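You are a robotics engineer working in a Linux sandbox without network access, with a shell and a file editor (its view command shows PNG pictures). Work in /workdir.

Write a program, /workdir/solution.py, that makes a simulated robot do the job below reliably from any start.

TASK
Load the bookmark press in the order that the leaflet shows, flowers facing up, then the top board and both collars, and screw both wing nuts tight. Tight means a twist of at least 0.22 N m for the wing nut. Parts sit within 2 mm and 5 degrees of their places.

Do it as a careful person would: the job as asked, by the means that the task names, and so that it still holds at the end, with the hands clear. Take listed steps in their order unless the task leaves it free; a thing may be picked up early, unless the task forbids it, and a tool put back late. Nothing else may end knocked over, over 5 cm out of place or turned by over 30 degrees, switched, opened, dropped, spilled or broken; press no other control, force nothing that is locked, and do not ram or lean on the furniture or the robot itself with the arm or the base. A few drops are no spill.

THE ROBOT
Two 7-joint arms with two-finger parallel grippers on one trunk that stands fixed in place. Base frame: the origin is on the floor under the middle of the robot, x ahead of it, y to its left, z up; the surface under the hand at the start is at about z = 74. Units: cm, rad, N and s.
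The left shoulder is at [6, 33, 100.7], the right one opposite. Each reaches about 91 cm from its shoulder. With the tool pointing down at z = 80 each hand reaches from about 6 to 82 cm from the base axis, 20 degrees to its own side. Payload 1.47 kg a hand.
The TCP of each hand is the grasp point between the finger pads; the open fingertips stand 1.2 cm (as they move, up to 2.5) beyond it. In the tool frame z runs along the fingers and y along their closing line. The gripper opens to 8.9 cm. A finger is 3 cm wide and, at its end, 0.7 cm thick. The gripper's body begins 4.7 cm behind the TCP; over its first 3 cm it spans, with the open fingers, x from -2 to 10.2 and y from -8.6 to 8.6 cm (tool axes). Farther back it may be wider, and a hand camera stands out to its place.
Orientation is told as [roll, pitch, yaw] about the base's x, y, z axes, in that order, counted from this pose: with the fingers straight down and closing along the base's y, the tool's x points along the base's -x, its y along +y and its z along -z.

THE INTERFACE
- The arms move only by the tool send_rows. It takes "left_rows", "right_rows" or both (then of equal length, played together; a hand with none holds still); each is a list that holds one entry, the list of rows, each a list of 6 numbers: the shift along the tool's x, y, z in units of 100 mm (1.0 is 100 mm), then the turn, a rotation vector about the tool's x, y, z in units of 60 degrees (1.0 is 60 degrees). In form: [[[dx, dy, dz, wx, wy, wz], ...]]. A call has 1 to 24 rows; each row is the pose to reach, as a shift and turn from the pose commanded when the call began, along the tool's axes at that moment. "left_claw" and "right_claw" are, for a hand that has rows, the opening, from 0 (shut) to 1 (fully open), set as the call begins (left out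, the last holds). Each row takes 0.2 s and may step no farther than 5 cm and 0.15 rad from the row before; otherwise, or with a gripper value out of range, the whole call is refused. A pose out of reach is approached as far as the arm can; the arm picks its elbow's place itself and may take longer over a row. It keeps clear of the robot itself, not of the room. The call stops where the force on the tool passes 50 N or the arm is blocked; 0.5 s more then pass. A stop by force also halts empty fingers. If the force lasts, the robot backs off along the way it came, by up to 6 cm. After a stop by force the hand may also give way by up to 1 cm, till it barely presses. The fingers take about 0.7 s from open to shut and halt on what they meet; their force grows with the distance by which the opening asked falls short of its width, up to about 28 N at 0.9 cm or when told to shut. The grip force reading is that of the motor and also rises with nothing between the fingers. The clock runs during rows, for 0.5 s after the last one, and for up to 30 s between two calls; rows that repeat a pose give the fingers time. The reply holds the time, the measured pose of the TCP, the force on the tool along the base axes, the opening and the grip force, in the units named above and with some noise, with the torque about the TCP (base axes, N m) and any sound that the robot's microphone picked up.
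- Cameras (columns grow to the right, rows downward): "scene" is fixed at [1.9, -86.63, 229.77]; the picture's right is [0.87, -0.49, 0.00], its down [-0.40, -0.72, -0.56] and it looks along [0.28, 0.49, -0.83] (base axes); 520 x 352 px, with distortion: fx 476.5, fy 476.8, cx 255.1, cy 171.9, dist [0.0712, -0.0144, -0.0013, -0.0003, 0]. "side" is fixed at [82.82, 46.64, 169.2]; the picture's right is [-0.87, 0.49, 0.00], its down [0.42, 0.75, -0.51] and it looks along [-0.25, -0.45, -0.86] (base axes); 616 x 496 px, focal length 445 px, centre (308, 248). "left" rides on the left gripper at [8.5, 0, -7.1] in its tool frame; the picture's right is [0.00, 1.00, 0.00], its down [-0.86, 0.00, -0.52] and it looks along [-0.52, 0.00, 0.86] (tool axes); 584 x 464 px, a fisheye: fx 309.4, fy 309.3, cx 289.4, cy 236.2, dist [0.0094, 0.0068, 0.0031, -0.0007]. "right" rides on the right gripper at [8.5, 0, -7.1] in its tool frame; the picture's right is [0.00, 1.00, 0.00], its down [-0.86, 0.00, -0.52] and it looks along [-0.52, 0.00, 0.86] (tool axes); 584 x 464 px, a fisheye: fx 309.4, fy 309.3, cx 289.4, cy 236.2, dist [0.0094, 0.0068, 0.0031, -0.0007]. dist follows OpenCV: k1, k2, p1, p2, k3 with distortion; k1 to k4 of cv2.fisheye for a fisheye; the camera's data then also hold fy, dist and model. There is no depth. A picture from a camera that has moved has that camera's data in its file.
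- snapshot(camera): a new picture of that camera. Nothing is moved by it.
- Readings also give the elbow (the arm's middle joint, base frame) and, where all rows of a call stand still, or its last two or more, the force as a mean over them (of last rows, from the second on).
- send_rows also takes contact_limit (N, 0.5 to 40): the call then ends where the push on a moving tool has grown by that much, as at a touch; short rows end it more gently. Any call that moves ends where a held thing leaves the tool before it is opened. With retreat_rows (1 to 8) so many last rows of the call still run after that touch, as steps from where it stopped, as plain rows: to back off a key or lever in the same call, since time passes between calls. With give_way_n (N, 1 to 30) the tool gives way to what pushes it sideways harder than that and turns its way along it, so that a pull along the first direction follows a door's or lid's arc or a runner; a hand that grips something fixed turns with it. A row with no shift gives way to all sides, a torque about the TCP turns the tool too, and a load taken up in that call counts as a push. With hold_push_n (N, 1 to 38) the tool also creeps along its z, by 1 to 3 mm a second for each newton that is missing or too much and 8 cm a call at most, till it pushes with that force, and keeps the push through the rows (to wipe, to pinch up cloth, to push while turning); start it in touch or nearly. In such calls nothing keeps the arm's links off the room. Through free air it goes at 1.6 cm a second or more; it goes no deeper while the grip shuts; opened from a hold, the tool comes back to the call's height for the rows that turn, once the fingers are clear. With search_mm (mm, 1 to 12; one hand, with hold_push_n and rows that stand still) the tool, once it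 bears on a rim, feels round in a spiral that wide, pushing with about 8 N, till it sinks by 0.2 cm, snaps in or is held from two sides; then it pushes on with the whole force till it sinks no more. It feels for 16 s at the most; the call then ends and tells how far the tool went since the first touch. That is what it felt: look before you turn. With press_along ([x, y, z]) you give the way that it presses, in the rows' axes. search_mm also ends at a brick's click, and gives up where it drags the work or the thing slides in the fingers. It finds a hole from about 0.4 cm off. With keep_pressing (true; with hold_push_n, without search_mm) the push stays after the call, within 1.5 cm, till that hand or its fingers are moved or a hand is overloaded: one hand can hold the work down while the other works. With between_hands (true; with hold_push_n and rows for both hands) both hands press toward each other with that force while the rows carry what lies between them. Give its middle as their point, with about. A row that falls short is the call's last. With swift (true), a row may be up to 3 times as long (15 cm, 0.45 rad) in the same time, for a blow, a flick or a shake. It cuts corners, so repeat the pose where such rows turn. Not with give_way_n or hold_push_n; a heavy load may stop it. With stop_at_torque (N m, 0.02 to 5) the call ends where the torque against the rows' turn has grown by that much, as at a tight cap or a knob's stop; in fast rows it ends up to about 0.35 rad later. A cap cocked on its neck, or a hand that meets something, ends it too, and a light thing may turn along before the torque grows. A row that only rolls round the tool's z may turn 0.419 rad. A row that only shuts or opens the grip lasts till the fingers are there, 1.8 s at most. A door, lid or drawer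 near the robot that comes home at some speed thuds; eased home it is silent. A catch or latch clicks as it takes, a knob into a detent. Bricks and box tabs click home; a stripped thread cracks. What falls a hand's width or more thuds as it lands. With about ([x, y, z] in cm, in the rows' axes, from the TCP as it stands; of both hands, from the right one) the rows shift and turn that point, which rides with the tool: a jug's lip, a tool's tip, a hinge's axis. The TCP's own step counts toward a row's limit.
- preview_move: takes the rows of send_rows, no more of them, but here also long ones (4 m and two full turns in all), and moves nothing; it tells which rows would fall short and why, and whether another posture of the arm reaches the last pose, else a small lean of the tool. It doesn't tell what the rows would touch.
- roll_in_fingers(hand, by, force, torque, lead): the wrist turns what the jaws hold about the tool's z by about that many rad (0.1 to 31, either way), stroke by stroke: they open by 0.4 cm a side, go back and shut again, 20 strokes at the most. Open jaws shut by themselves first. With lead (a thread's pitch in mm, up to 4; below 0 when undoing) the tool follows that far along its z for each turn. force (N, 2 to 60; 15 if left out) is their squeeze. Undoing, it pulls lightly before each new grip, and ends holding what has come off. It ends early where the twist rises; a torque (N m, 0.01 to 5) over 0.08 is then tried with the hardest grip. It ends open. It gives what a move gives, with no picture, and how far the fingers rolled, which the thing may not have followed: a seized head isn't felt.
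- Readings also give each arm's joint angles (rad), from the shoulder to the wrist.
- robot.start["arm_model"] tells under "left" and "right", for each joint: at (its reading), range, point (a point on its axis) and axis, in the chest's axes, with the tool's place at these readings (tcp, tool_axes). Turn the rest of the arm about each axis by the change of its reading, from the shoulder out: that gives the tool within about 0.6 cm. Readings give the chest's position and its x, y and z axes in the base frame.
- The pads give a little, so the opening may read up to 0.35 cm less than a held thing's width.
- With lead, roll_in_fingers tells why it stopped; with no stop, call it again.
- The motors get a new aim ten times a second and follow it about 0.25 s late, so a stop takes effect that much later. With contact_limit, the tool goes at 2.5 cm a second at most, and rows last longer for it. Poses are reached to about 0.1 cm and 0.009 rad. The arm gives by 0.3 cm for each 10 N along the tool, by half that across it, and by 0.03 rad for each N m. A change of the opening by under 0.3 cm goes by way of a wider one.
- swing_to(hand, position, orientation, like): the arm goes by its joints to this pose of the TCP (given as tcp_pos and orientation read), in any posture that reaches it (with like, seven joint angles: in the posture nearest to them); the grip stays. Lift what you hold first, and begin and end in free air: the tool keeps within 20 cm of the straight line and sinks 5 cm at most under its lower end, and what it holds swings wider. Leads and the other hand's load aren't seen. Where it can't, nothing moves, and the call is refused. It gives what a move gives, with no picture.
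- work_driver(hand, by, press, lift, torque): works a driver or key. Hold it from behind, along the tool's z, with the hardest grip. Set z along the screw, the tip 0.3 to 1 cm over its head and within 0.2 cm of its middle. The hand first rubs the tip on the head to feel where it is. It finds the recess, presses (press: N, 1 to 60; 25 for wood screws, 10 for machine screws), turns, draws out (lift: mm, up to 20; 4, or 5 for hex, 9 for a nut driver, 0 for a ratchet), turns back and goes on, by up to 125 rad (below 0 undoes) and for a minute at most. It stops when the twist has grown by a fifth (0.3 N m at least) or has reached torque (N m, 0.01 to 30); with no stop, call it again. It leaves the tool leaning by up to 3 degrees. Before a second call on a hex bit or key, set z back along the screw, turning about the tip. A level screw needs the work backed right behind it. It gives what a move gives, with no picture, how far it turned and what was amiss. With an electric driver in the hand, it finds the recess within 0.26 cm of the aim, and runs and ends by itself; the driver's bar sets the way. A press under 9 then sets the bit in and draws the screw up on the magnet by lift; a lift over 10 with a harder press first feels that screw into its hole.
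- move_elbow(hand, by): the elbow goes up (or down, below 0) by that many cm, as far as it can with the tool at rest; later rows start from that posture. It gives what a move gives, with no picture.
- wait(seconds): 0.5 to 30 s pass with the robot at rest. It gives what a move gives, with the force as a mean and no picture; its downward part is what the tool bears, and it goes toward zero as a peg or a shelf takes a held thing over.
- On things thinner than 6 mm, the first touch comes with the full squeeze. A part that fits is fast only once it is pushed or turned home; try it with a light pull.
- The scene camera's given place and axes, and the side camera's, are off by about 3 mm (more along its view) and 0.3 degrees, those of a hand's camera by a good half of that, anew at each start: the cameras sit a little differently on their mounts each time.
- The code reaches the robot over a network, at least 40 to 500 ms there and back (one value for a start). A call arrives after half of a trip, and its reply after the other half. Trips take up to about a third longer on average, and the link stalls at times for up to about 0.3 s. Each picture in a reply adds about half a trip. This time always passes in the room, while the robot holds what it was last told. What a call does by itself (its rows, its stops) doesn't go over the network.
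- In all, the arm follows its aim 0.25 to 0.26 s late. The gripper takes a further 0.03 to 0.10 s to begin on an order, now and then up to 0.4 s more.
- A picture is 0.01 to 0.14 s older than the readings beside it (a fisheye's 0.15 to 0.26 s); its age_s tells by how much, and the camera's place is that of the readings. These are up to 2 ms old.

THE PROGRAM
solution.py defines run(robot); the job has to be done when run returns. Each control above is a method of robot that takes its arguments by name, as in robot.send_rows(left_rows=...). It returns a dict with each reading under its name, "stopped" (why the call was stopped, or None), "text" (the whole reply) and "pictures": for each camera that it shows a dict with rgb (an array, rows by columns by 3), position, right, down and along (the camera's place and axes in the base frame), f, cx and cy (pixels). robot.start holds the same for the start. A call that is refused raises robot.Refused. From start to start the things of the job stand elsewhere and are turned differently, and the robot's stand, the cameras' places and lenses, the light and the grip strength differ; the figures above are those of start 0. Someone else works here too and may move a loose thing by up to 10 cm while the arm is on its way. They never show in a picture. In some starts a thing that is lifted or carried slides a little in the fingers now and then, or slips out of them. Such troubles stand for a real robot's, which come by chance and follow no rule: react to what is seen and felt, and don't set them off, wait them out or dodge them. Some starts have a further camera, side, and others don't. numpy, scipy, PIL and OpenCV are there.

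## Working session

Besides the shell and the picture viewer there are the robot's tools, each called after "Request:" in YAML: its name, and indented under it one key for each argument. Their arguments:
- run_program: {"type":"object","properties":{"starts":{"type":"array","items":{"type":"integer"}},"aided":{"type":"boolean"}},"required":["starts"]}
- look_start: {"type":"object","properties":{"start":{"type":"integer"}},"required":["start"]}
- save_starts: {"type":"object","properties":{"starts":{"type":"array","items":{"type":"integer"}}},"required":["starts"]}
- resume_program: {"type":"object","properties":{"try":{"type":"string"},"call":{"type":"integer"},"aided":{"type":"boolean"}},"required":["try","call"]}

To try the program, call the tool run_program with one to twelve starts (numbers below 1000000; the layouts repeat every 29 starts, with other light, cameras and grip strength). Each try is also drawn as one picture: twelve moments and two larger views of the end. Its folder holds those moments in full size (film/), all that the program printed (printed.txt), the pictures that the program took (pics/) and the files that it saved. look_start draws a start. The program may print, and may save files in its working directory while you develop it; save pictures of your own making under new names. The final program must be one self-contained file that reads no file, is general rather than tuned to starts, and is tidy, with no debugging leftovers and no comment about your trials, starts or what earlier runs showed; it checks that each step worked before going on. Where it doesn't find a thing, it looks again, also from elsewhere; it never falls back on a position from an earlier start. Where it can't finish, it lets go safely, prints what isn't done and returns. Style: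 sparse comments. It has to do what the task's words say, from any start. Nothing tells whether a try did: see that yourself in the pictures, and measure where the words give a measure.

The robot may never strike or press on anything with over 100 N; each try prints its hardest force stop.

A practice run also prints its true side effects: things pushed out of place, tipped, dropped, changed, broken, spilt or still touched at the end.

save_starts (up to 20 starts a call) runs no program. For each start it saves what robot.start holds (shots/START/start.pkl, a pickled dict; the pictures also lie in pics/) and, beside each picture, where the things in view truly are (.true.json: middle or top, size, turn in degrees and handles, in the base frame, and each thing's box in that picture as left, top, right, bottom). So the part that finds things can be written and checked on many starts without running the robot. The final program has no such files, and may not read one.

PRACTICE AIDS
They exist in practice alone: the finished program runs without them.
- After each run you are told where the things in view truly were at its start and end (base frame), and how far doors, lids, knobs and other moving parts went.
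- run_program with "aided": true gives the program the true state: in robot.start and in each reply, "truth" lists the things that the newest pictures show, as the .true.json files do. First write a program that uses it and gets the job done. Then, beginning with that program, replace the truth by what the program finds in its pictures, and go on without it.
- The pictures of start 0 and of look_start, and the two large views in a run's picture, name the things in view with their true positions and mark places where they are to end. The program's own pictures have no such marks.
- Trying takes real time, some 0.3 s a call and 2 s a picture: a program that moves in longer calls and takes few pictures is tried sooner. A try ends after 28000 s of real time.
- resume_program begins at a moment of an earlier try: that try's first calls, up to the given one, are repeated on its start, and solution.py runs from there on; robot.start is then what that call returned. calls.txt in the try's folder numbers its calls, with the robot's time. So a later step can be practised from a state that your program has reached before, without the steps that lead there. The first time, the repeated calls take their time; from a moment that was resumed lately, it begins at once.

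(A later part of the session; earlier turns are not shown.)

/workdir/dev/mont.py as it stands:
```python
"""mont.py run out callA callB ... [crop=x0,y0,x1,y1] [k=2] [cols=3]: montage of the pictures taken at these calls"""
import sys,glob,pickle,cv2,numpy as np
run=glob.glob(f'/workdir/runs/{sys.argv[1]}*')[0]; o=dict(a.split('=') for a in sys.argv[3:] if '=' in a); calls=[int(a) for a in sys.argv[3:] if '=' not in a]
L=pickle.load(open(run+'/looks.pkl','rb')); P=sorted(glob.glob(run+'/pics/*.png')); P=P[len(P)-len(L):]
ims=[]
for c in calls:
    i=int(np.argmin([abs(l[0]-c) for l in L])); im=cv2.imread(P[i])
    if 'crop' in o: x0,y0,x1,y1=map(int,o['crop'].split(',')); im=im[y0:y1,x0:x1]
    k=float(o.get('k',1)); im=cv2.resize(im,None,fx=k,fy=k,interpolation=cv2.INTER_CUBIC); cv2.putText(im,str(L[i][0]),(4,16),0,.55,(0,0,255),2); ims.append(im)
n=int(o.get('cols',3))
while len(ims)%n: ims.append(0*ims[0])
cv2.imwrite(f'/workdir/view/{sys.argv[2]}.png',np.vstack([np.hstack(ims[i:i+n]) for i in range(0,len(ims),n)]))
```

Request:
run_program:
  starts: [241,242,243,244,245,246,247,248,249,250,251,252]

```text
start 241: the program ran to its end; ended at 916 s after 361 calls; force stops 0; side effects: none; picture: runs/020_start241/film.png
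truly, at the start (base frame, cm): press base middle [62.6, 9.0, 77.6], turned 116.0 degrees; felt pad middle [56.8, 36.3, 75.4], turned -92.0 degrees; pink blotter middle [56.8, -25.8, 75.3], turned -81.0 degrees; corrugated card middle [40.4, 36.9, 75.4], turned -92.0 degrees; white blotter middle [48.6, 36.6, 75.3], turned -92.0 degrees; corrugated card middle [64.9, -24.5, 75.4], turned -81.0 degrees; blue blotter middle [48.7, -27.1, 75.3], turned -81.0 degrees; felt pad middle [73.0, -23.2, 75.4], turned -81.0 degrees; top board middle [76.1, 44.4, 74.6], turned 72.0 degrees; brass collar middle [47.6, 17.1, 74.5], turned -13.0 degrees; brass collar middle [45.9, -7.9, 74.5], turned 139.0 degrees; wing nut middle [73.8, -1.5, 75.0], turned -108.0 degrees; wing nut middle [83.6, -21.8, 75.0], turned -96.0 degrees; layer rest middle [52.7, 36.4, 74.6], turned -92.0 degrees
truly, at the end (base frame, cm): press base middle [62.6, 9.0, 77.6], turned 116.0 degrees; felt pad middle [62.6, 9.0, 78.0], turned 116.0 degrees; pink blotter middle [62.6, 8.9, 76.2], turned 116.0 degrees; corrugated card middle [62.6, 9.0, 77.2], turned 116.0 degrees; white blotter middle [62.6, 9.0, 76.9], turned 116.0 degrees; corrugated card middle [62.6, 9.0, 76.6], turned 117.0 degrees; blue blotter middle [62.7, 9.0, 77.6], turned 116.0 degrees; felt pad middle [62.6, 9.0, 75.8], turned 116.0 degrees; top board middle [62.6, 8.9, 78.8], turned -64.0 degrees; brass collar middle [47.6, 17.1, 74.5], turned -13.0 degrees; brass collar middle [45.9, -7.9, 74.5], turned 139.0 degrees; wing nut middle [73.8, -1.5, 75.0], turned -108.0 degrees; wing nut middle [83.6, -21.8, 75.0], turned -96.0 degrees; layer rest middle [52.7, 36.4, 74.6], turned -92.0 degrees
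Not done: collar, collar, nut, nut (test ends)

start 242: the program ran to its end; ended at 936 s after 401 calls; force stops 0; side effects: none; picture: runs/020_start242/film.png
truly, at the start (base frame, cm): press base middle [55.2, 10.4, 77.6], turned -173.0 degrees; felt pad middle [60.4, 33.4, 75.4], turned -90.0 degrees; pink blotter middle [50.7, -24.0, 75.3], turned -85.0 degrees; corrugated card middle [44.0, 33.4, 75.4], turned -90.0 degrees; white blotter middle [52.2, 33.4, 75.3], turned -90.0 degrees; corrugated card middle [58.8, -23.3, 75.4], turned -85.0 degrees; blue blotter middle [42.5, -24.8, 75.3], turned -85.0 degrees; felt pad middle [67.0, -22.5, 75.4], turned -85.0 degrees; top board middle [79.7, 39.4, 74.6], turned 133.0 degrees; brass collar middle [43.7, -5.6, 74.5], turned 5.0 degrees; brass collar middle [34.8, 6.1, 74.5], turned 121.0 degrees; wing nut middle [52.4, 18.7, 75.0], turned -4.0 degrees; wing nut middle [59.4, -7.3, 75.0], turned 176.0 degrees; layer rest middle [54.8, -23.6, 74.6], turned -85.0 degrees; layer rest middle [56.3, 33.4, 74.6], turned -90.0 degrees
truly, at the end (base frame, cm): press base middle [55.2, 10.4, 77.6], turned -173.0 degrees; felt pad middle [55.0, 10.3, 78.0], turned -173.0 degrees; pink blotter middle [55.1, 10.4, 76.2], turned -173.0 degrees; corrugated card middle [55.1, 10.3, 77.2], turned -173.0 degrees; white blotter middle [55.2, 10.4, 76.9], turned -174.0 degrees; corrugated card middle [55.2, 10.4, 76.6], turned -173.0 degrees; blue blotter middle [55.2, 10.4, 77.6], turned -173.0 degrees; felt pad middle [55.2, 10.4, 75.8], turned -173.0 degrees; top board middle [55.2, 10.3, 78.8], turned 7.0 degrees; brass collar middle [43.7, -5.6, 74.5], turned 5.0 degrees; brass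 collar middle [34.8, 6.1, 74.5], turned 121.0 degrees; wing nut middle [52.4, 18.7, 75.0], turned -4.0 degrees; wing nut middle [59.4, -7.3, 75.0], turned 176.0 degrees; layer rest middle [56.3, 33.4, 74.6], turned -90.0 degrees; layer rest middle [54.8, -23.6, 74.6], turned -85.0 degrees
Not done: collar, collar, nut, nut (test ends)

start 243: the program ran to its end; ended at 557 s after 268 calls; force stops 0; side effects: none; picture: runs/020_start243/film.png
truly, at the start (base frame, cm): press base middle [48.3, -18.9, 77.6], turned -8.0 degrees; felt pad middle [72.2, 21.9, 75.4], turned -89.0 degrees; pink blotter middle [58.5, -39.5, 75.3], turned -75.0 degrees; corrugated card middle [55.8, 21.6, 75.4], turned -89.0 degrees; white blotter middle [64.0, 21.7, 75.3], turned -89.0 degrees; corrugated card middle [66.4, -37.4, 75.4], turned -75.0 degrees; blue blotter middle [50.6, -41.5, 75.3], turned -75.0 degrees; felt pad middle [74.4, -35.3, 75.4], turned -75.0 degrees; top board middle [82.1, 30.2, 75.6], turned -94.0 degrees; brass collar middle [53.1, 7.8, 74.5], turned -74.0 degrees; brass collar middle [64.0, -12.8, 74.5], turned 33.0 degrees; wing nut middle [62.6, -7.5, 75.0], turned 121.0 degrees; wing nut middle [75.1, -5.8, 75.0], turned -163.0 degrees; layer rest middle [68.1, 21.8, 74.6], turned -89.0 degrees; layer rest middle [62.5, -38.4, 74.6], turned -75.0 degrees
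truly, at the end (base frame, cm): press base middle [48.3, -18.8, 77.6], turned -8.0 degrees; felt pad middle [48.3, -18.8, 78.0], turned -8.0 degrees; pink blotter middle [48.3, -18.9, 76.2], turned 172.0 degrees; corrugated card middle [48.2, -18.9, 77.2], turned -8.0 degrees; white blotter middle [48.4, -18.8, 76.9], turned -8.0 degrees; corrugated card middle [48.3, -18.8, 76.6], turned -8.0 degrees; blue blotter middle [48.2, -18.8, 77.6], turned -8.0 degrees; felt pad middle [48.3, -18.8, 75.8], turned -8.0 degrees; top board middle [48.4, -18.9, 78.8], turned -8.0 degrees; brass collar middle [53.1, 7.8, 74.5], turned -74.0 degrees; brass collar middle [64.0, -12.8, 74.5], turned 33.0 degrees; wing nut middle [62.6, -7.5, 75.0], turned 121.0 degrees; wing nut middle [75.1, -5.8, 75.0], turned -163.0 degrees
Not done: collar, collar, nut, nut (test ends)

start 244: the program ran to its end; ended at 1014 s after 423 calls; force stops 0; side effects: none; picture: runs/020_start244/film.png
truly, at the start (base frame, cm): press base middle [53.4, -1.4, 77.6], turned 96.0 degrees; felt pad middle [60.1, 26.4, 75.4], turned -102.0 degrees; pink blotter middle [50.9, -32.4, 75.3], turned -110.0 degrees; corrugated card middle [44.1, 30.0, 75.4], turned -102.0 degrees; white blotter middle [52.1, 28.2, 75.3], turned -102.0 degrees; corrugated card middle [58.6, -35.2, 75.4], turned -110.0 degrees; blue blotter middle [43.2, -29.6, 75.3], turned -110.0 degrees; felt pad middle [66.3, -38.0, 75.4], turned -110.0 degrees; top board middle [84.5, 31.1, 74.6], turned 124.0 degrees; brass collar middle [84.5, -31.0, 74.5], turned 29.0 degrees; brass collar middle [71.0, -19.0, 74.5], turned 69.0 degrees; wing nut middle [62.9, -3.4, 75.0], turned -20.0 degrees;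 wing nut middle [43.9, 1.7, 75.0], turned 135.0 degrees; layer rest middle [56.1, 27.3, 74.6], turned -102.0 degrees
truly, at the end (base frame, cm): press base middle [53.4, -1.4, 77.6], turned 96.0 degrees; felt pad middle [53.4, -1.4, 78.0], turned -85.0 degrees; pink blotter middle [53.5, -1.4, 76.2], turned -84.0 degrees; corrugated card middle [53.4, -1.4, 76.6], turned 95.0 degrees; white blotter middle [53.4, -1.4, 76.9], turned 96.0 degrees; corrugated card middle [53.4, -1.4, 77.2], turned -84.0 degrees; blue blotter middle [53.4, -1.4, 77.6], turned 95.0 degrees; felt pad middle [53.3, -1.4, 75.8], turned -85.0 degrees; top board middle [53.5, -1.4, 78.8], turned -84.0 degrees; brass collar middle [84.5, -31.0, 74.5], turned 29.0 degrees; brass collar middle [71.0, -19.0, 74.5], turned 69.0 degrees; wing nut middle [62.9, -3.4, 75.0], turned -20.0 degrees; wing nut middle [43.9, 1.7, 75.0], turned 135.0 degrees; layer rest middle [54.8, -33.8, 74.6], turned -110.0 degrees; layer rest middle [56.1, 27.3, 74.6], turned -102.0 degrees
Not done: collar, collar, nut, nut (test ends)

start 245: the program ran to its end; ended at 1124 s after 487 calls; force stops 0; side effects: none; picture: runs/020_start245/film.png
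truly, at the start (base frame, cm): press base middle [59.6, -2.4, 77.6], turned 25.0 degrees; felt pad middle [71.6, 24.0, 75.4], turned -80.0 degrees; pink blotter middle [57.9, -35.8, 75.3], turned -79.0 degrees; corrugated card middle [55.5, 21.2, 75.4], turned -80.0 degrees; white blotter middle [63.6, 22.6, 75.3], turned -80.0 degrees; corrugated card middle [66.0, -34.2, 75.4], turned -79.0 degrees; blue blotter middle [49.9, -37.3, 75.3], turned -79.0 degrees; felt pad middle [74.0, -32.7, 75.4], turned -79.0 degrees; top board middle [86.8, 31.8, 74.9], turned -97.0 degrees; brass collar middle [57.1, -15.8, 74.5], turned 166.0 degrees; brass collar middle [85.3, -7.5, 74.5], turned -33.0 degrees; wing nut middle [77.0, 8.0, 75.0], turned 160.0 degrees; wing nut middle [74.9, -12.8, 75.0], turned 157.0 degrees; layer rest middle [67.6, 23.3, 74.6], turned -80.0 degrees; layer rest middle [62.0, -35.0, 74.6], turned -79.0 degrees
truly, at the end (base frame, cm): press base middle [59.5, -2.5, 77.6], turned 24.0 degrees; felt pad middle [59.5, -2.5, 78.0], turned 24.0 degrees; pink blotter middle [59.4, -2.6, 76.2], turned -156.0 degrees; corrugated card middle [59.5, -2.5, 77.2], turned 24.0 degrees; white blotter middle [59.4, -2.5, 76.9], turned -156.0 degrees; corrugated card middle [59.4, -2.6, 76.6], turned 24.0 degrees; blue blotter middle [59.7, -2.5, 77.6], turned 24.0 degrees; felt pad middle [59.7, -2.4, 75.8], turned 25.0 degrees; top board middle [59.6, -2.5, 78.8], turned -156.0 degrees; brass collar middle [57.1, -15.8, 74.5], turned 166.0 degrees; brass collar middle [85.3, -7.5, 74.5], turned -33.0 degrees; wing nut middle [77.0, 8.0, 75.0], turned 160.0 degrees; wing nut middle [74.9, -12.8, 75.0], turned 157.0 degrees
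Not done: collar, collar, nut, nut (test ends)

start 246: the program ran to its end; ended at 691 s after 315 calls; force stops 0; side effects: none; picture: runs/020_start246/film.png
truly, at the start (base frame, cm): press base middle [46.8, -13.2, 77.6], turned 9.0 degrees; felt pad middle [65.0, 22.9, 75.4], turned -86.0 degrees; pink blotter middle [55.6, -30.4, 75.3], turned -93.0 degrees; corrugated card middle [48.7, 21.7, 75.4], turned -86.0 degrees; white blotter middle [56.8, 22.3, 75.3], turned -86.0 degrees; corrugated card middle [63.8, -30.9, 75.4], turned -93.0 degrees; blue blotter middle [47.4, -30.0, 75.3], turned -93.0 degrees; felt pad middle [72.0, -31.3, 75.4], turned -93.0 degrees; top board middle [86.5, 26.4, 74.9], turned 177.0 degrees; brass collar middle [57.3, 8.8, 74.5], turned 47.0 degrees; brass collar middle [58.8, -5.6, 74.5], turned -87.0 degrees; wing nut middle [70.3, 0.9, 75.0], turned 31.0 degrees; wing nut middle [41.9, 0.7, 75.0], turned 69.0 degrees; layer rest middle [59.7, -30.7, 74.6], turned -93.0 degrees; layer rest middle [60.9, 22.6, 74.6], turned -86.0 degrees
truly, at the end (base frame, cm): press base middle [46.8, -13.2, 77.6], turned 9.0 degrees; felt pad middle [46.8, -13.2, 78.0], turned 9.0 degrees; pink blotter middle [46.8, -13.1, 76.2], turned -171.0 degrees; corrugated card middle [46.8, -13.3, 77.2], turned 9.0 degrees; white blotter middle [46.9, -13.3, 76.9], turned 10.0 degrees; corrugated card middle [46.8, -13.2, 76.6], turned -171.0 degrees; blue blotter middle [46.8, -13.2, 77.6], turned -171.0 degrees; felt pad middle [46.8, -13.3, 75.8], turned -170.0 degrees; top board middle [46.8, -13.2, 78.8], turned -171.0 degrees; brass collar middle [57.3, 8.8, 74.5], turned 47.0 degrees; brass collar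 middle [58.8, -5.6, 74.5], turned -87.0 degrees; wing nut middle [70.3, 0.9, 75.0], turned 31.0 degrees; wing nut middle [41.9, 0.7, 75.0], turned 69.0 degrees
Not done: collar, collar, nut, nut (test ends)

start 247: the program ran to its end; ended at 393 s after 188 calls; force stops 0; side effects: none; picture: runs/020_start247/film.png
truly, at the start (base frame, cm): press base middle [38.3, -4.0, 77.6], turned -177.0 degrees; felt pad middle [61.3, 23.3, 75.4], turned -105.0 degrees; pink blotter middle [52.2, -33.9, 75.3], turned -91.0 degrees; corrugated card middle [45.4, 27.5, 75.4], turned -105.0 degrees; white blotter middle [53.4, 25.4, 75.3], turned -105.0 degrees; corrugated card middle [60.4, -34.0, 75.4], turned -91.0 degrees; blue blotter middle [44.0, -33.7, 75.3], turned -91.0 degrees; felt pad middle [68.6, -34.2, 75.4], turned -91.0 degrees; top board middle [69.2, 21.2, 75.8], turned -105.0 degrees; brass collar middle [55.8, -2.7, 74.5], turned -76.0 degrees; brass collar middle [70.9, -16.2, 74.5], turned -137.0 degrees; wing nut middle [48.9, 7.2, 75.0], turned 60.0 degrees; wing nut middle [63.0, -8.1, 75.0], turned 124.0 degrees; layer rest middle [57.3, 24.3, 74.6], turned -105.0 degrees; layer rest middle [56.3, -33.9, 74.6], turned -91.0 degrees
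truly, at the end (base frame, cm): press base middle [38.3, -4.0, 77.6], turned -177.0 degrees; felt pad middle [38.3, -4.0, 78.0], turned -177.0 degrees; pink blotter middle [38.3, -3.9, 76.2], turned 3.0 degrees; corrugated card middle [38.3, -4.0, 77.2], turned -177.0 degrees; white blotter middle [38.4, -3.9, 76.9], turned -177.0 degrees; corrugated card middle [38.2, -3.9, 76.6], turned 4.0 degrees; blue blotter middle [38.3, -4.0, 77.6], turned 3.0 degrees; felt pad middle [38.3, -4.0, 75.8], turned 3.0 degrees; top board middle [38.3, -4.0, 78.8], turned -177.0 degrees; brass collar middle [55.8, -2.7, 74.5], turned -76.0 degrees; brass collar middle [70.9, -16.2, 74.5], turned -137.0 degrees; wing nut middle [48.9, 7.2, 75.0], turned 60.0 degrees; wing nut middle [63.0, -8.1, 75.0], turned 124.0 degrees; layer rest middle [56.3, -33.9, 74.6], turned -91.0 degrees
Not done: collar, collar, nut, nut (test ends)

start 248: the program ran to its end; ended at 520 s after 239 calls; force stops 0; side effects: none; picture: runs/020_start248/film.png
truly, at the start (base frame, cm): press base middle [43.9, 1.4, 77.6], turned -24.0 degrees; felt pad middle [59.5, 22.5, 75.4], turned -102.0 degrees; pink blotter middle [54.6, -26.6, 75.3], turned -82.0 degrees; corrugated card middle [43.5, 25.9, 75.4], turned -102.0 degrees; white blotter middle [51.5, 24.2, 75.3], turned -102.0 degrees; corrugated card middle [62.7, -25.5, 75.4], turned -82.0 degrees; blue blotter middle [46.5, -27.7, 75.3], turned -82.0 degrees; felt pad middle [70.9, -24.4, 75.4], turned -82.0 degrees; top board middle [81.0, 32.4, 74.6], turned 138.0 degrees; brass collar middle [76.3, 14.0, 74.5], turned -36.0 degrees; brass collar middle [66.9, -5.0, 74.5], turned -143.0 degrees; wing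 nut middle [50.9, -9.5, 75.0], turned 56.0 degrees; wing nut middle [59.1, -0.2, 75.0], turned 173.0 degrees; layer rest middle [55.5, 23.3, 74.6], turned -102.0 degrees; layer rest middle [58.7, -26.1, 74.6], turned -82.0 degrees
truly, at the end (base frame, cm): press base middle [43.9, 1.4, 77.6], turned -24.0 degrees; felt pad middle [43.8, 1.4, 78.0], turned 156.0 degrees; pink blotter middle [43.9, 1.4, 76.2], turned -24.0 degrees; corrugated card middle [44.1, 1.4, 77.2], turned 156.0 degrees; white blotter middle [44.0, 1.3, 76.9], turned 156.0 degrees; corrugated card middle [44.0, 1.4, 76.6], turned -24.0 degrees; blue blotter middle [43.9, 1.5, 77.6], turned 156.0 degrees; felt pad middle [43.9, 1.3, 75.8], turned -24.0 degrees; top board middle [43.9, 1.4, 78.8], turned 156.0 degrees; brass collar middle [76.3, 14.0, 74.5], turned -36.0 degrees; brass collar middle [66.9, -5.0, 74.5], turned -143.0 degrees; wing nut middle [50.9, -9.5, 75.0], turned 56.0 degrees; wing nut middle [59.1, -0.2, 75.0], turned 173.0 degrees
Not done: collar, collar, nut, nut (test ends)

start 249: the program ran to its end; ended at 725 s after 273 calls; force stops 0; side effects: none; picture: runs/020_start249/film.png
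truly, at the start (base frame, cm): press base middle [65.8, 6.8, 77.6], turned -43.0 degrees; felt pad middle [57.8, 30.4, 75.4], turned -100.0 degrees; pink blotter middle [57.3, -21.0, 75.3], turned -92.0 degrees; corrugated card middle [41.7, 33.3, 75.4], turned -100.0 degrees; white blotter middle [49.8, 31.8, 75.3], turned -100.0 degrees; corrugated card middle [65.5, -21.2, 75.4], turned -92.0 degrees; blue blotter middle [49.1, -20.7, 75.3], turned -92.0 degrees; felt pad middle [73.7, -21.4, 75.4], turned -92.0 degrees; top board middle [65.9, 28.9, 75.8], turned -100.0 degrees; brass collar middle [34.9, 3.0, 74.5], turned 172.0 degrees; brass collar middle [64.6, -6.2, 74.5], turned -148.0 degrees; wing nut middle [39.8, 14.9, 75.0], turned -168.0 degrees; wing nut middle [50.1, 10.1, 75.0], turned 26.0 degrees; layer rest middle [53.8, 31.1, 74.6], turned -100.0 degrees; layer rest middle [61.4, -21.1, 74.6], turned -92.0 degrees
truly, at the end (base frame, cm): press base middle [62.1, 8.4, 77.6], turned -43.0 degrees; felt pad middle [62.1, 8.4, 75.8], turned 137.0 degrees; pink blotter middle [62.1, 8.4, 76.2], turned 137.0 degrees; corrugated card middle [62.1, 8.4, 77.2], turned 137.0 degrees; white blotter middle [62.1, 8.4, 76.9], turned 137.0 degrees; corrugated card middle [62.1, 8.4, 76.6], turned 137.0 degrees; blue blotter middle [62.1, 8.4, 77.6], turned -43.0 degrees; felt pad middle [62.1, 8.5, 78.0], turned 137.0 degrees; top board middle [62.1, 8.4, 78.8], turned 137.0 degrees; brass collar middle [34.9, 3.0, 74.5], turned 172.0 degrees; brass collar middle [64.6, -6.2, 74.5], turned -148.0 degrees; wing nut middle [39.8, 14.9, 75.0], turned -168.0 degrees; wing nut middle [50.1, 10.1, 75.0], turned 26.0 degrees; layer rest middle [53.8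, 31.1, 74.6], turned -100.0 degrees
Not done: collar, collar, nut, nut (test ends)

start 250: the program ran to its end; ended at 1002 s after 405 calls; force stops 0; side effects: none; picture: runs/020_start250/film.png
truly, at the start (base frame, cm): press base middle [50.0, -0.5, 77.6], turned 10.0 degrees; felt pad middle [61.2, 27.8, 75.4], turned -80.0 degrees; pink blotter middle [46.4, -30.7, 75.3], turned -81.0 degrees; corrugated card middle [45.0, 25.0, 75.4], turned -80.0 degrees; white blotter middle [53.1, 26.4, 75.3], turned -80.0 degrees; corrugated card middle [54.5, -29.4, 75.4], turned -81.0 degrees; blue blotter middle [38.3, -31.9, 75.3], turned -81.0 degrees; felt pad middle [62.6, -28.2, 75.4], turned -81.0 degrees; top board middle [82.0, 36.0, 74.9], turned 38.0 degrees; brass collar middle [72.1, 12.4, 74.5], turned -137.0 degrees; brass collar middle [69.0, -3.2, 74.5], turned 36.0 degrees; wing nut middle [53.4, 11.1, 75.0], turned -23.0 degrees; wing nut middle [70.8, -13.5, 75.0], turned 122.0 degrees; layer rest middle [50.4, -30.0, 74.6], turned -81.0 degrees; layer rest middle [57.1, 27.1, 74.6], turned -80.0 degrees
truly, at the end (base frame, cm): press base middle [50.0, -0.5, 77.6], turned 9.0 degrees; felt pad middle [50.0, -0.6, 78.0], turned 10.0 degrees; pink blotter middle [50.1, -0.5, 76.2], turned -170.0 degrees; corrugated card middle [49.9, -0.5, 77.2], turned 9.0 degrees; white blotter middle [50.0, -0.4, 76.9], turned 9.0 degrees; corrugated card middle [50.0, -0.5, 76.6], turned 9.0 degrees; blue blotter middle [50.0, -0.5, 77.6], turned -170.0 degrees; felt pad middle [50.0, -0.6, 75.8], turned 10.0 degrees; top board middle [50.1, -0.5, 78.8], turned 10.0 degrees; brass collar middle [72.1, 12.4, 74.5], turned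 -137.0 degrees; brass collar middle [69.0, -3.2, 74.5], turned 36.0 degrees; wing nut middle [53.4, 11.1, 75.0], turned -23.0 degrees; wing nut middle [70.8, -13.5, 75.0], turned 122.0 degrees; layer rest middle [50.4, -30.0, 74.6], turned -81.0 degrees; layer rest middle [57.1, 27.1, 74.6], turned -80.0 degrees
Not done: board, collar, collar, nut, nut (no board is to be seen)

start 251: the program ran to its end; ended at 686 s after 314 calls; force stops 0; side effects: none; picture: runs/020_start251/film.png
truly, at the start (base frame, cm): press base middle [44.7, -8.2, 77.6], turned -13.0 degrees; felt pad middle [65.8, 30.7, 75.4], turned -88.0 degrees; pink blotter middle [60.7, -27.0, 75.3], turned -76.0 degrees; corrugated card middle [49.4, 30.2, 75.4], turned -88.0 degrees; white blotter middle [57.6, 30.5, 75.3], turned -88.0 degrees; corrugated card middle [68.7, -25.1, 75.4], turned -76.0 degrees; blue blotter middle [52.8, -29.0, 75.3], turned -76.0 degrees; felt pad middle [76.7, -23.2, 75.4], turned -76.0 degrees; top board middle [75.4, 40.0, 75.6], turned -96.0 degrees; brass collar middle [45.7, 3.3, 74.5], turned -179.0 degrees; brass collar middle [60.0, 9.2, 74.5], turned 134.0 degrees; wing nut middle [78.9, -6.1, 75.0], turned 29.0 degrees; wing nut middle [89.5, -25.5, 75.0], turned 115.0 degrees; layer rest middle [61.7, 30.6, 74.6], turned -88.0 degrees; layer rest middle [64.7, -26.1, 74.6], turned -76.0 degrees
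truly, at the end (base frame, cm): press base middle [44.7, -8.1, 77.6], turned -13.0 degrees; felt pad middle [44.8, -8.2, 78.0], turned -13.0 degrees; pink blotter middle [44.7, -8.2, 76.2], turned -13.0 degrees; corrugated card middle [44.9, -8.1, 77.2], turned -13.0 degrees; white blotter middle [44.7, -8.2, 76.9], turned -13.0 degrees; corrugated card middle [44.8, -8.2, 76.6], turned -13.0 degrees; blue blotter middle [44.7, -8.2, 77.6], turned -13.0 degrees; felt pad middle [44.9, -8.1, 75.8], turned -13.0 degrees; top board middle [44.7, -8.3, 78.8], turned -13.0 degrees; brass collar middle [45.7, 3.3, 74.5], turned -179.0 degrees; brass collar middle [60.0, 9.2, 74.5], turned 134.0 degrees; wing nut middle [78.9, -6.1, 75.0], turned 29.0 degrees; wing nut middle [89.5, -25.5, 75.0], turned 115.0 degrees
Not done: collar, collar, nut, nut (test ends)

start 252: the program ran to its end; ended at 417 s after 169 calls; force stops 0; side effects: none; picture: runs/020_start252/film.png
truly, at the start (base frame, cm): press base middle [55.1, -4.6, 77.6], turned -91.0 degrees; felt pad middle [63.6, 25.2, 75.4], turned -81.0 degrees; pink blotter middle [47.2, -34.1, 75.3], turned -102.0 degrees; corrugated card middle [47.4, 22.7, 75.4], turned -81.0 degrees; white blotter middle [55.5, 23.9, 75.3], turned -81.0 degrees; corrugated card middle [55.2, -35.9, 75.4], turned -102.0 degrees; blue blotter middle [39.2, -32.4, 75.3], turned -102.0 degrees; felt pad middle [63.2, -37.6, 75.4], turned -102.0 degrees; top board middle [75.3, 30.0, 75.8], turned -86.0 degrees; brass collar middle [65.0, 3.0, 74.5], turned -159.0 degrees; brass collar middle [62.5, 7.1, 74.5], turned 79.0 degrees; wing nut middle [47.7, 2.8, 75.0], turned -114.0 degrees; wing nut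 middle [74.9, 11.8, 75.0], turned 99.0 degrees; layer rest middle [59.6, 24.5, 74.6], turned -81.0 degrees; layer rest middle [51.2, -35.0, 74.6], turned -102.0 degrees
truly, at the end (base frame, cm): press base middle [55.1, -4.6, 77.6], turned -91.0 degrees; felt pad middle [55.1, -4.6, 78.0], turned -91.0 degrees; pink blotter middle [55.2, -4.6, 76.2], turned -91.0 degrees; corrugated card middle [55.1, -4.6, 77.2], turned -91.0 degrees; white blotter middle [55.0, -4.7, 76.9], turned -91.0 degrees; corrugated card middle [55.1, -4.5, 76.6], turned -91.0 degrees; blue blotter middle [55.1, -4.6, 77.6], turned -91.0 degrees; felt pad middle [55.1, -4.6, 75.8], turned -91.0 degrees; top board middle [55.2, -4.6, 78.8], turned -91.0 degrees; brass collar middle [65.0, 3.0, 74.5], turned -159.0 degrees; brass collar middle [62.5, 7.1, 74.5], turned 79.0 degrees; wing nut middle [47.7, 2.8, 75.0], turned -114.0 degrees; wing nut middle [74.9, 11.8, 75.0], turned 99.0 degrees; layer rest middle [51.2, -35.0, 74.6], turned -102.0 degrees
Not done: collar, collar, nut, nut (test ends)
```

```bash
cd /workdir; grep -h "handover" runs/020*/log.txt | awk '{print $3}' | sort | uniq -c; grep -c INJECT runs/020*/log.txt | tr '\n' ' '; for s in 250 245; do echo "== $s"; grep -E "INJECT|LOST|searched|shove|drag|fetch|restage|UNREACH|DONE|handover|\] lid board" runs/020_start$s/log.txt | sed 's/np.float64//g; s/array//g' | cut -c1-170 | tail -24; done; grep -E "\] lid " runs/020*/log.txt | awk '{print $3, $NF}' | sort | uniq -c
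```

```text
     39 True
runs/020_start241/log.txt:2 runs/020_start242/log.txt:3 runs/020_start243/log.txt:1 runs/020_start244/log.txt:3 runs/020_start245/log.txt:4 runs/020_start246/log.txt:1 runs/020_start247/log.txt:0 runs/020_start248/log.txt:1 runs/020_start249/log.txt:1 runs/020_start250/log.txt:2 runs/020_start251/log.txt:2 runs/020_start252/log.txt:0 == 250
[202] fetch card [45.034 24.975 75.206] left True cost 0.000 skew 0.000 [-0.    -0.     1.885]
[218] DONE card
[218] fetch blue [ 38.356 -31.976  75.215] right True cost 0.000 skew 0.000 [-0.    -0.     1.885]
[229] LOST blue [ 40.598 -11.135  90.682]
[235] searched blue [(([40.071, -8.18 , 74.022]), (0.00020659086639888806), (0.9093088624338624))]
[235] fetch blue [40.071 -8.18  74.022] right True cost 1.220 skew 0.000 [-2.3    0.     2.265]
[248] restage [45.055 24.974 75.197]
[261] fetch blue [45.055 24.974 75.197] left True cost 0.000 skew 0.000 [-0.    -0.     1.885]
[279] DONE blue
[279] fetch felt [61.229 27.756 75.193] left True cost 0.000 skew 0.000 [-0.    -0.     1.885]
[297] DONE felt
[297] fetch board [82.068 35.996 74.272] left True cost 1.060 skew 0.000 [-2.254  0.     2.688]
[317] handover True [-0.04  -0.076  0.027] 5.210
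[319] INJECT flip board right
[319] restage [45.055 24.974 75.197]
[329] UNREACHED board
[329] restage [53. -9. 74.]
[337] fetch board [53. -9. 74.] right True cost 0.000 skew 0.000 [0.    0.    2.435]
[355] lid board [0.088 0.077 0.012] 0.002 {0:1.000 1:0.857 2:0.812 3:0.000 4:0.833 5:1.000} glare
[357] lid board [0.107 0.053 0.006] 0.003 {0:0.968 1:0.786 2:0.774 4:0.917 5:0.778} glare
[357] LOST board [50.04 -0.6  78.3 ]
[359] lid board [0.086 0.041 0.007] 0.002 {0:0.938 1:0.857 2:0.656 3:0.000 4:0.833 5:0.917} glare
[361] lid board [0.068 0.06  0.01 ] 0.003 {0:1.000 1:0.714 2:0.839 4:0.833 5:0.750} glare
[402] searched board []
== 245
[316] fetch blue [41. -3. 74.] right True cost 0.760 skew 0.000 [-0.    -0.     2.265]
[332] DONE blue
[332] fetch felt [71.593 24.015 75.196] left True cost 0.000 skew 0.000 [-0.    -0.     1.885]
[350] DONE felt
[350] drag board [86.643 31.76  74.373] 0.033 11.000 7.000 2.356 -6.500 0.650 0.000 left [85.332 46.899 74.   ] 1.077
[360] LOST board [85.332 46.899 74.   ]
[366] searched board [(([84.78 , 46.531, 74.165]), (0.02562205818531664), (0.9953703703703703))]
[366] fetch board [84.78  46.531 74.165] left False cost 2.800 skew 0.000 [-6.474  0.     2.88 ]
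[377] restage [71. 45. 74.]
[384] fetch board [71. 45. 74.] left True cost 0.000 skew 0.000 [0.    0.    2.435]
[399] handover True [-0.018  0.038  0.044] 5.220
[401] INJECT flip board right
[401] restage [41.  0. 74.]
[413] LOST board [43.  2. 83.]
[421] searched board [(([40.992,  0.156, 74.127]), (0.04055543814829463), (1.0))]
[421] fetch board [40.992  0.156 74.127] left True cost 0.000 skew 0.000 [-0.    -0.     2.435]
[438] handover True [0.021 0.087 0.068] 5.150
[440] restage [41.  0. 74.]
[450] fetch board [41.  0. 74.] right True cost 0.000 skew 0.000 [-0.    -0.     2.435]
[456] LOST board [41.  0. 74.]
[464] searched board [(([40.979,  0.047, 74.08 ]), (0.04505795251323046), (0.9537037037037037))]
[464] fetch board [40.979  0.047 74.08 ] left True cost 0.000 skew 0.000 [-0.    -0.     2.435]
[484] lid board [ 0.01  -0.072  0.017] -0.005 {0:0.969 1:0.857 2:0.969 3:1.000 4:0.833 5:0.917} board
[484] DONE board
      2 base card
      1 blue None
     12 blue blue
     11 board board
      4 board glare
     25 card card
      3 card glare
     24 felt felt
      1 felt glare
     13 pink pink
     12 white white
```

View /workdir/runs/020_start250/film.png

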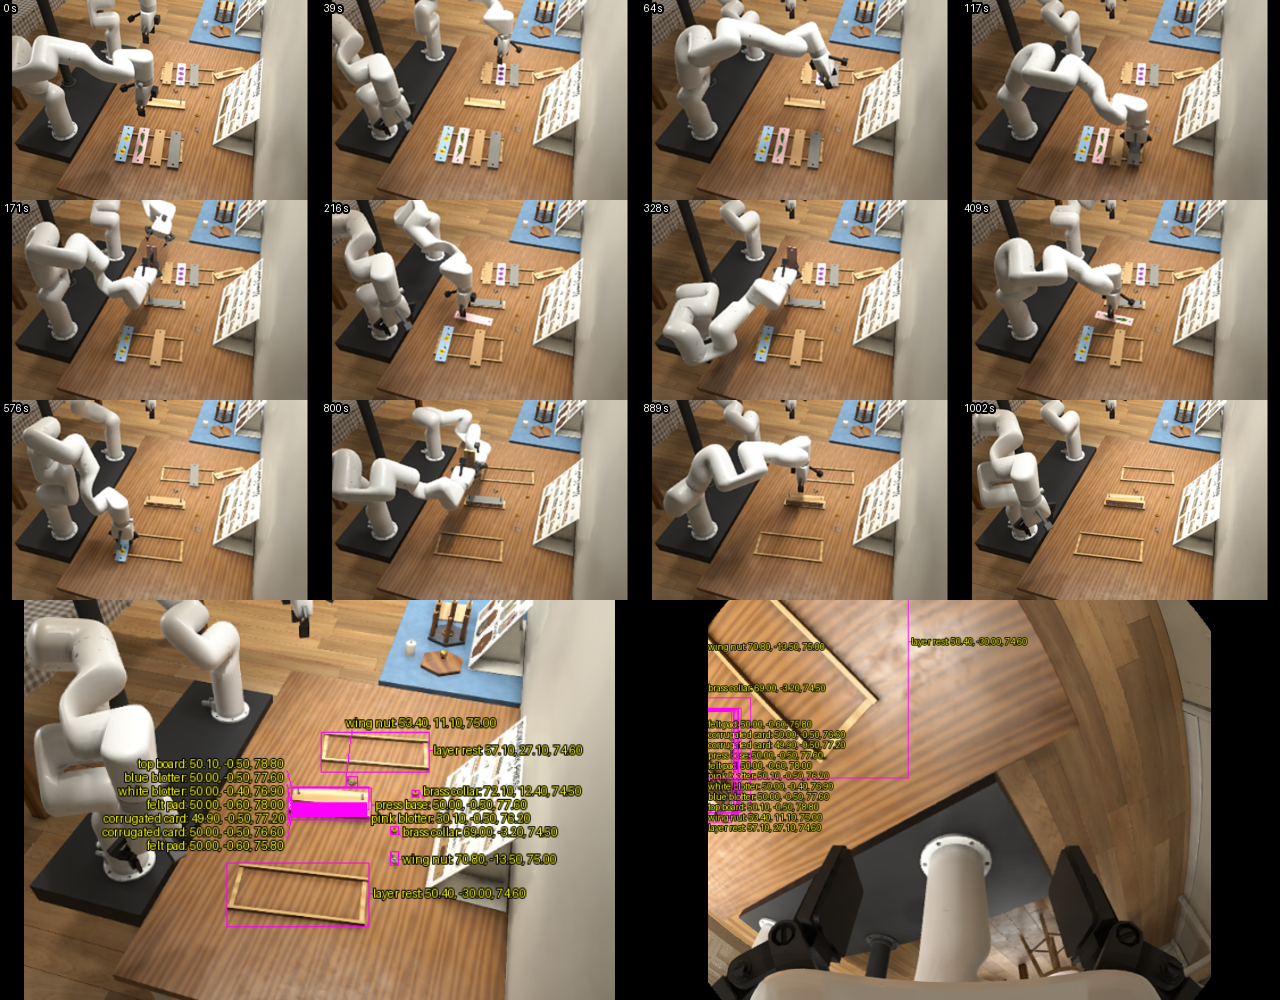

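```bash
cd /workdir && grep -E "UNREACH|left the tool" runs/020*/log.txt | cut -c1-150; for f in runs/020*/log.txt; do echo $f $(grep -c LOST $f) $(grep -c INJECT $f); done; sed -n '/^\[440\]/,/^\[457\]/p' runs/020_start245/log.txt | cut -c1-170; sed -n '/^\[317\]/,/^\[331\]/p' runs/020_start250/log.txt | cut -c1-260; python dev/mont.py 020_start245 a 452 454 466 cols=3
```

```text
runs/020_start241/log.txt:[317]  mv l 14 [41.99  0.61 99.89] err [-0.02  0.16 -0.08] op 0.00 F [ 0.2 -0.7 -0.1] Tz 0.02 sag 0.03 J7 -2.53  stopped in 
runs/020_start242/log.txt:[368] UNREACHED board
runs/020_start246/log.txt:[54]  mv r 9 [ 55.6  -30.42  79.25] err [ 0.03 -0.08 -0.34] op 0.00 F [0.2 0.5 0.4] Tz -0.01 sag 0.14 J7 -1.31  stopped in r
runs/020_start246/log.txt:[71]  mv r 18 [ 52.98 -23.84  83.92] err [ 10.94 -23.95 -16.08] op 0.00 F [0.5 0.3 0.9] Tz 0.03 sag 0.14 J7 -1.64  stopped i
runs/020_start246/log.txt:[224] UNREACHED card
runs/020_start247/log.txt:[158]  mv l 9 [69.32 21.   80.29] err [ 0.07 -0.09 -0.  ] op 0.01 F [-0.3  0.6  0.4] Tz 0.01 sag 0.12 J7 1.43  stopped in ro
runs/020_start250/log.txt:[144] UNREACHED pink
runs/020_start250/log.txt:[228]  mv r 24 [ 40.65 -12.76  91.84] err [-0.37 -4.05 -2.64] op 0.00 F [-0.8  0.7  0.8] Tz -0.02 sag 0.12 J7 -1.10  stopped
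runs/020_start250/log.txt:[329] UNREACHED board
runs/020_start241/log.txt 3 2
runs/020_start242/log.txt 3 3
runs/020_start243/log.txt 3 1
runs/020_start244/log.txt 3 3
runs/020_start245/log.txt 6 4
runs/020_start246/log.txt 3 1
runs/020_start247/log.txt 1 0
runs/020_start248/log.txt 1 1
runs/020_start249/log.txt 2 1
runs/020_start250/log.txt 4 2
runs/020_start251/log.txt 2 2
runs/020_start252/log.txt 0 0
[440]  mv l 9 [42.08 12.33 99.83] err [ 0.04  0.   -0.01] op 8.87 F [ 0.9 -0.1  0.5] Tz 0.01 sag 0.07 J7 -2.55  
[440] restage [41.  0. 74.]
[441]  mv l 24 [ 28.66  42.37 101.66] err [-0.01  0.11 -0.1 ] op 8.87 F [0.8 0.1 0.1] Tz 0.01 sag 0.83 J7 0.41 {left_claw:1.000} 
[442]  mv l 9 [ 27.22  45.97 102.05] err [ 0.22 -0.03  0.05] op 8.87 F [-0.5  0.4 -0.3] Tz -0.01 sag 0.87 J7 0.66 {left_claw:1.000} 
[443]  mv r 24 [41.39 -4.09 85.71] err [ 0.09 -0.    0.07] op 5.15 F [0.  0.5 0.9] Tz -0.05 sag 0.02 J7 0.61  
[444]  mv r 16 [40.96 -4.69 77.72] err [-0.02 -0.03 -0.03] op 5.15 F [0.2 0.4 0.1] Tz -0.02 sag 0.38 J7 2.68  
[445] held board q 1.000 [-4.581  0.081  1.377] rv [-0.002 -0.006 -0.   ] {0:1.000 2:1.000 3:1.000 5:1.000}
[446]  mv r 7 [41.09 -4.67 76.9 ] err [ 0.01 -0.1  -0.01] op 5.15 F [0.4 0.1 0.5] Tz -0.03 sag 0.39 J7 2.69  
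[447]  mv r 5 [41.03 -4.51 76.3 ] err [-0.05  0.06  0.99] op 5.15 F [0.3 1.3 1.7] Tz -0.03 sag 0.40 J7 2.72 {contact_limit:3} stopped in row 4 (right hand): the force on 
[449]  mv r 4 [41.03 -4.59 76.28] err [-0.04 -0.03  0.01] op 6.69 F [ 0.4  0.2 -0.8] Tz -0.03 sag 0.40 J7 2.72 {right_claw:0.751} 
[450]  mv r 8 [41.07 -4.59 80.23] err [ 0.01 -0.03 -0.05] op 6.69 F [ 0.4 -0.3  0.3] Tz 0.01 sag 0.35 J7 2.64  
[450] fetch board [41.  0. 74.] right True cost 0.000 skew 0.000 [-0.    -0.     2.435]
[451]  mv r 24 [41.05  0.05 81.39] err [ 0.05  0.05 -0.04] op 8.89 F [-0.3  0.3  0.2] Tz 0.00 sag 0.93 J7 -0.12 {right_claw:1.000} 
[453] elbow 0.392 [ 0.032 -0.008 -0.016] time_s: 1051.3left_tcp_pos: [27.21, 45.99, 102.04]left_orientation: [0.005, 0.0, -2.592]left_ft_force: [0.0, -0.6, 0.3]left_wrist
[454]  mv r 8 [36.01 -0.03 85.36] err [-0.01 -0.04 -0.06] op 8.89 F [-0.1  0.9 -0.2] Tz 0.00 sag 0.32 J7 -0.42 {right_claw:1.000} 
[456]  mv r 8 [40.96  0.06 81.46] err [-0.06  0.04  0.04] op 8.89 F [0.4 0.1 0.2] Tz -0.03 sag 0.51 J7 -0.35 {right_claw:1.000} 
[456] seen board [41.012  0.087 74.023] [0.012 0.087 0.023] dyaw 0.003 tilt 0.002 {0:1.000 1:1.000 2:0.156 3:0.929 4:0.583 5:1.000}
[456] LOST board [41.  0. 74.]
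[457]  mv r 22 [ 26.88 -46.03 102.01] err [-0.12 -0.03  0.01] op 8.89 F [-1.3 -0.1  0.6] Tz -0.01 sag 0.92 J7 0.70 {right_claw:1.000} 
[317]  mv r 4 [ 41.89  -2.63 102.12] err [-0.01 -0.06  0.03] op 5.21 F [ 2.1 -1.8  1.2] Tz 0.46 sag 0.48 J7 -2.50 {right_claw:0.000} 
[317] handover True [-0.04  -0.076  0.027] 5.210
[318]  mv l 4 [42.01  1.   97.53] err [-0.06  0.07 -0.05] op 8.92 F [ 0.2  0.  -0.6] Tz 0.00 sag 1.92 J7 -1.65 {left_claw:1.000} 
[319]  mv l 9 [42.05 12.68 94.84] err [-0.04  0.04 -0.09] op 8.92 F [ 0.2 -0.6  0.1] Tz 0.01 sag 1.75 J7 -1.84  
[319] INJECT flip board right
[319] restage [45.055 24.974 75.197]
[320] elbow 1.017 [-0.034  0.022 -0.046] time_s: 806.6left_tcp_pos: [42.04, 12.68, 94.85]left_orientation: [-3.133, 1.351, -1.567]left_ft_force: [0.0, -0.5, 0.3]left_wrist_torque: [-0.01, -0.02, -0.01]left_opening: 8.92left_grip_force:
[321]  mv l 24 [ 29.09  41.31 100.85] err [-0.06  0.07 -0.13] op 8.92 F [ 1.5 -0.2  0.8] Tz 0.04 sag 0.34 J7 -0.08 {left_claw:1.000} 
[322]  mv l 10 [ 26.99  45.97 101.95] err [-0.01 -0.03 -0.05] op 8.92 F [-0.8  0.4  0.2] Tz -0.01 sag 0.24 J7 0.19 {left_claw:1.000} 
[323]  mv r 24 [44.48 15.93 85.27] err [-0.02  0.1  -0.11] op 5.21 F [-0.7 -0.4 -0.2] Tz 0.00 sag 0.75 J7 1.81  
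[324] TEXT right hand out of reach, approached as far as the arm can: row 4 (row 4: joint 1 at its end (1 is at the shoulder); short by 1.1 cm and 0.105 rad)
[324]  mv r 15 [44.96 18.12 83.22] err [-0.52 -4.61  4.11] op 5.21 F [-0.4 -0.7  0.5] Tz 0.00 sag 1.47 J7 2.39  
[326]  mv r 7 [44.87 18.06 86.4 ] err [-0.09 -0.08  0.2 ] op 5.21 F [ 1.3 -0.2 -0.3] Tz -0.01 sag 1.47 J7 2.38  
[327] elbow 1.455 [-0.054 -0.038  0.084] time_s: 827.6left_tcp_pos: [26.99, 45.97, 101.94]left_orientation: [0.0, -0.004, -2.592]left_ft_force: [0.4, -0.8, 0.3]left_wrist_torque: [0.0, 0.02, 0.0]left_opening: 8.92left_grip_force: 0.2l
[328] TEXT right hand out of reach, approached as far as the arm can: row 1 (row 1: joint 1 at its end (1 is at the shoulder); short by 1.5 cm and 0.105 rad)
[328]  mv r 12 [44.87 18.06 86.39] err [-0.61 -4.67  7.28] op 5.21 F [ 0.  -0.4  0.6] Tz 0.01 sag 1.46 J7 2.38  
[329] UNREACHED board
[329] restage [53. -9. 74.]
[330] elbow 1.406 [-0.003 -0.019  0.04 ] time_s: 832.3left_tcp_pos: [26.99, 45.97, 101.95]left_orientation: [0.0, -0.004, -2.592]left_ft_force: [-0.2, 0.8, 0.3]left_wrist_torque: [0.0, -0.02, 0.02]left_opening: 8.92left_grip_force: 0.1
[331]  mv r 18 [55.23 -8.94 77.98] err [-0.05  0.02  0.07] op 5.21 F [0.  0.6 0.3] Tz 0.01 sag 1.36 J7 1.19  
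```

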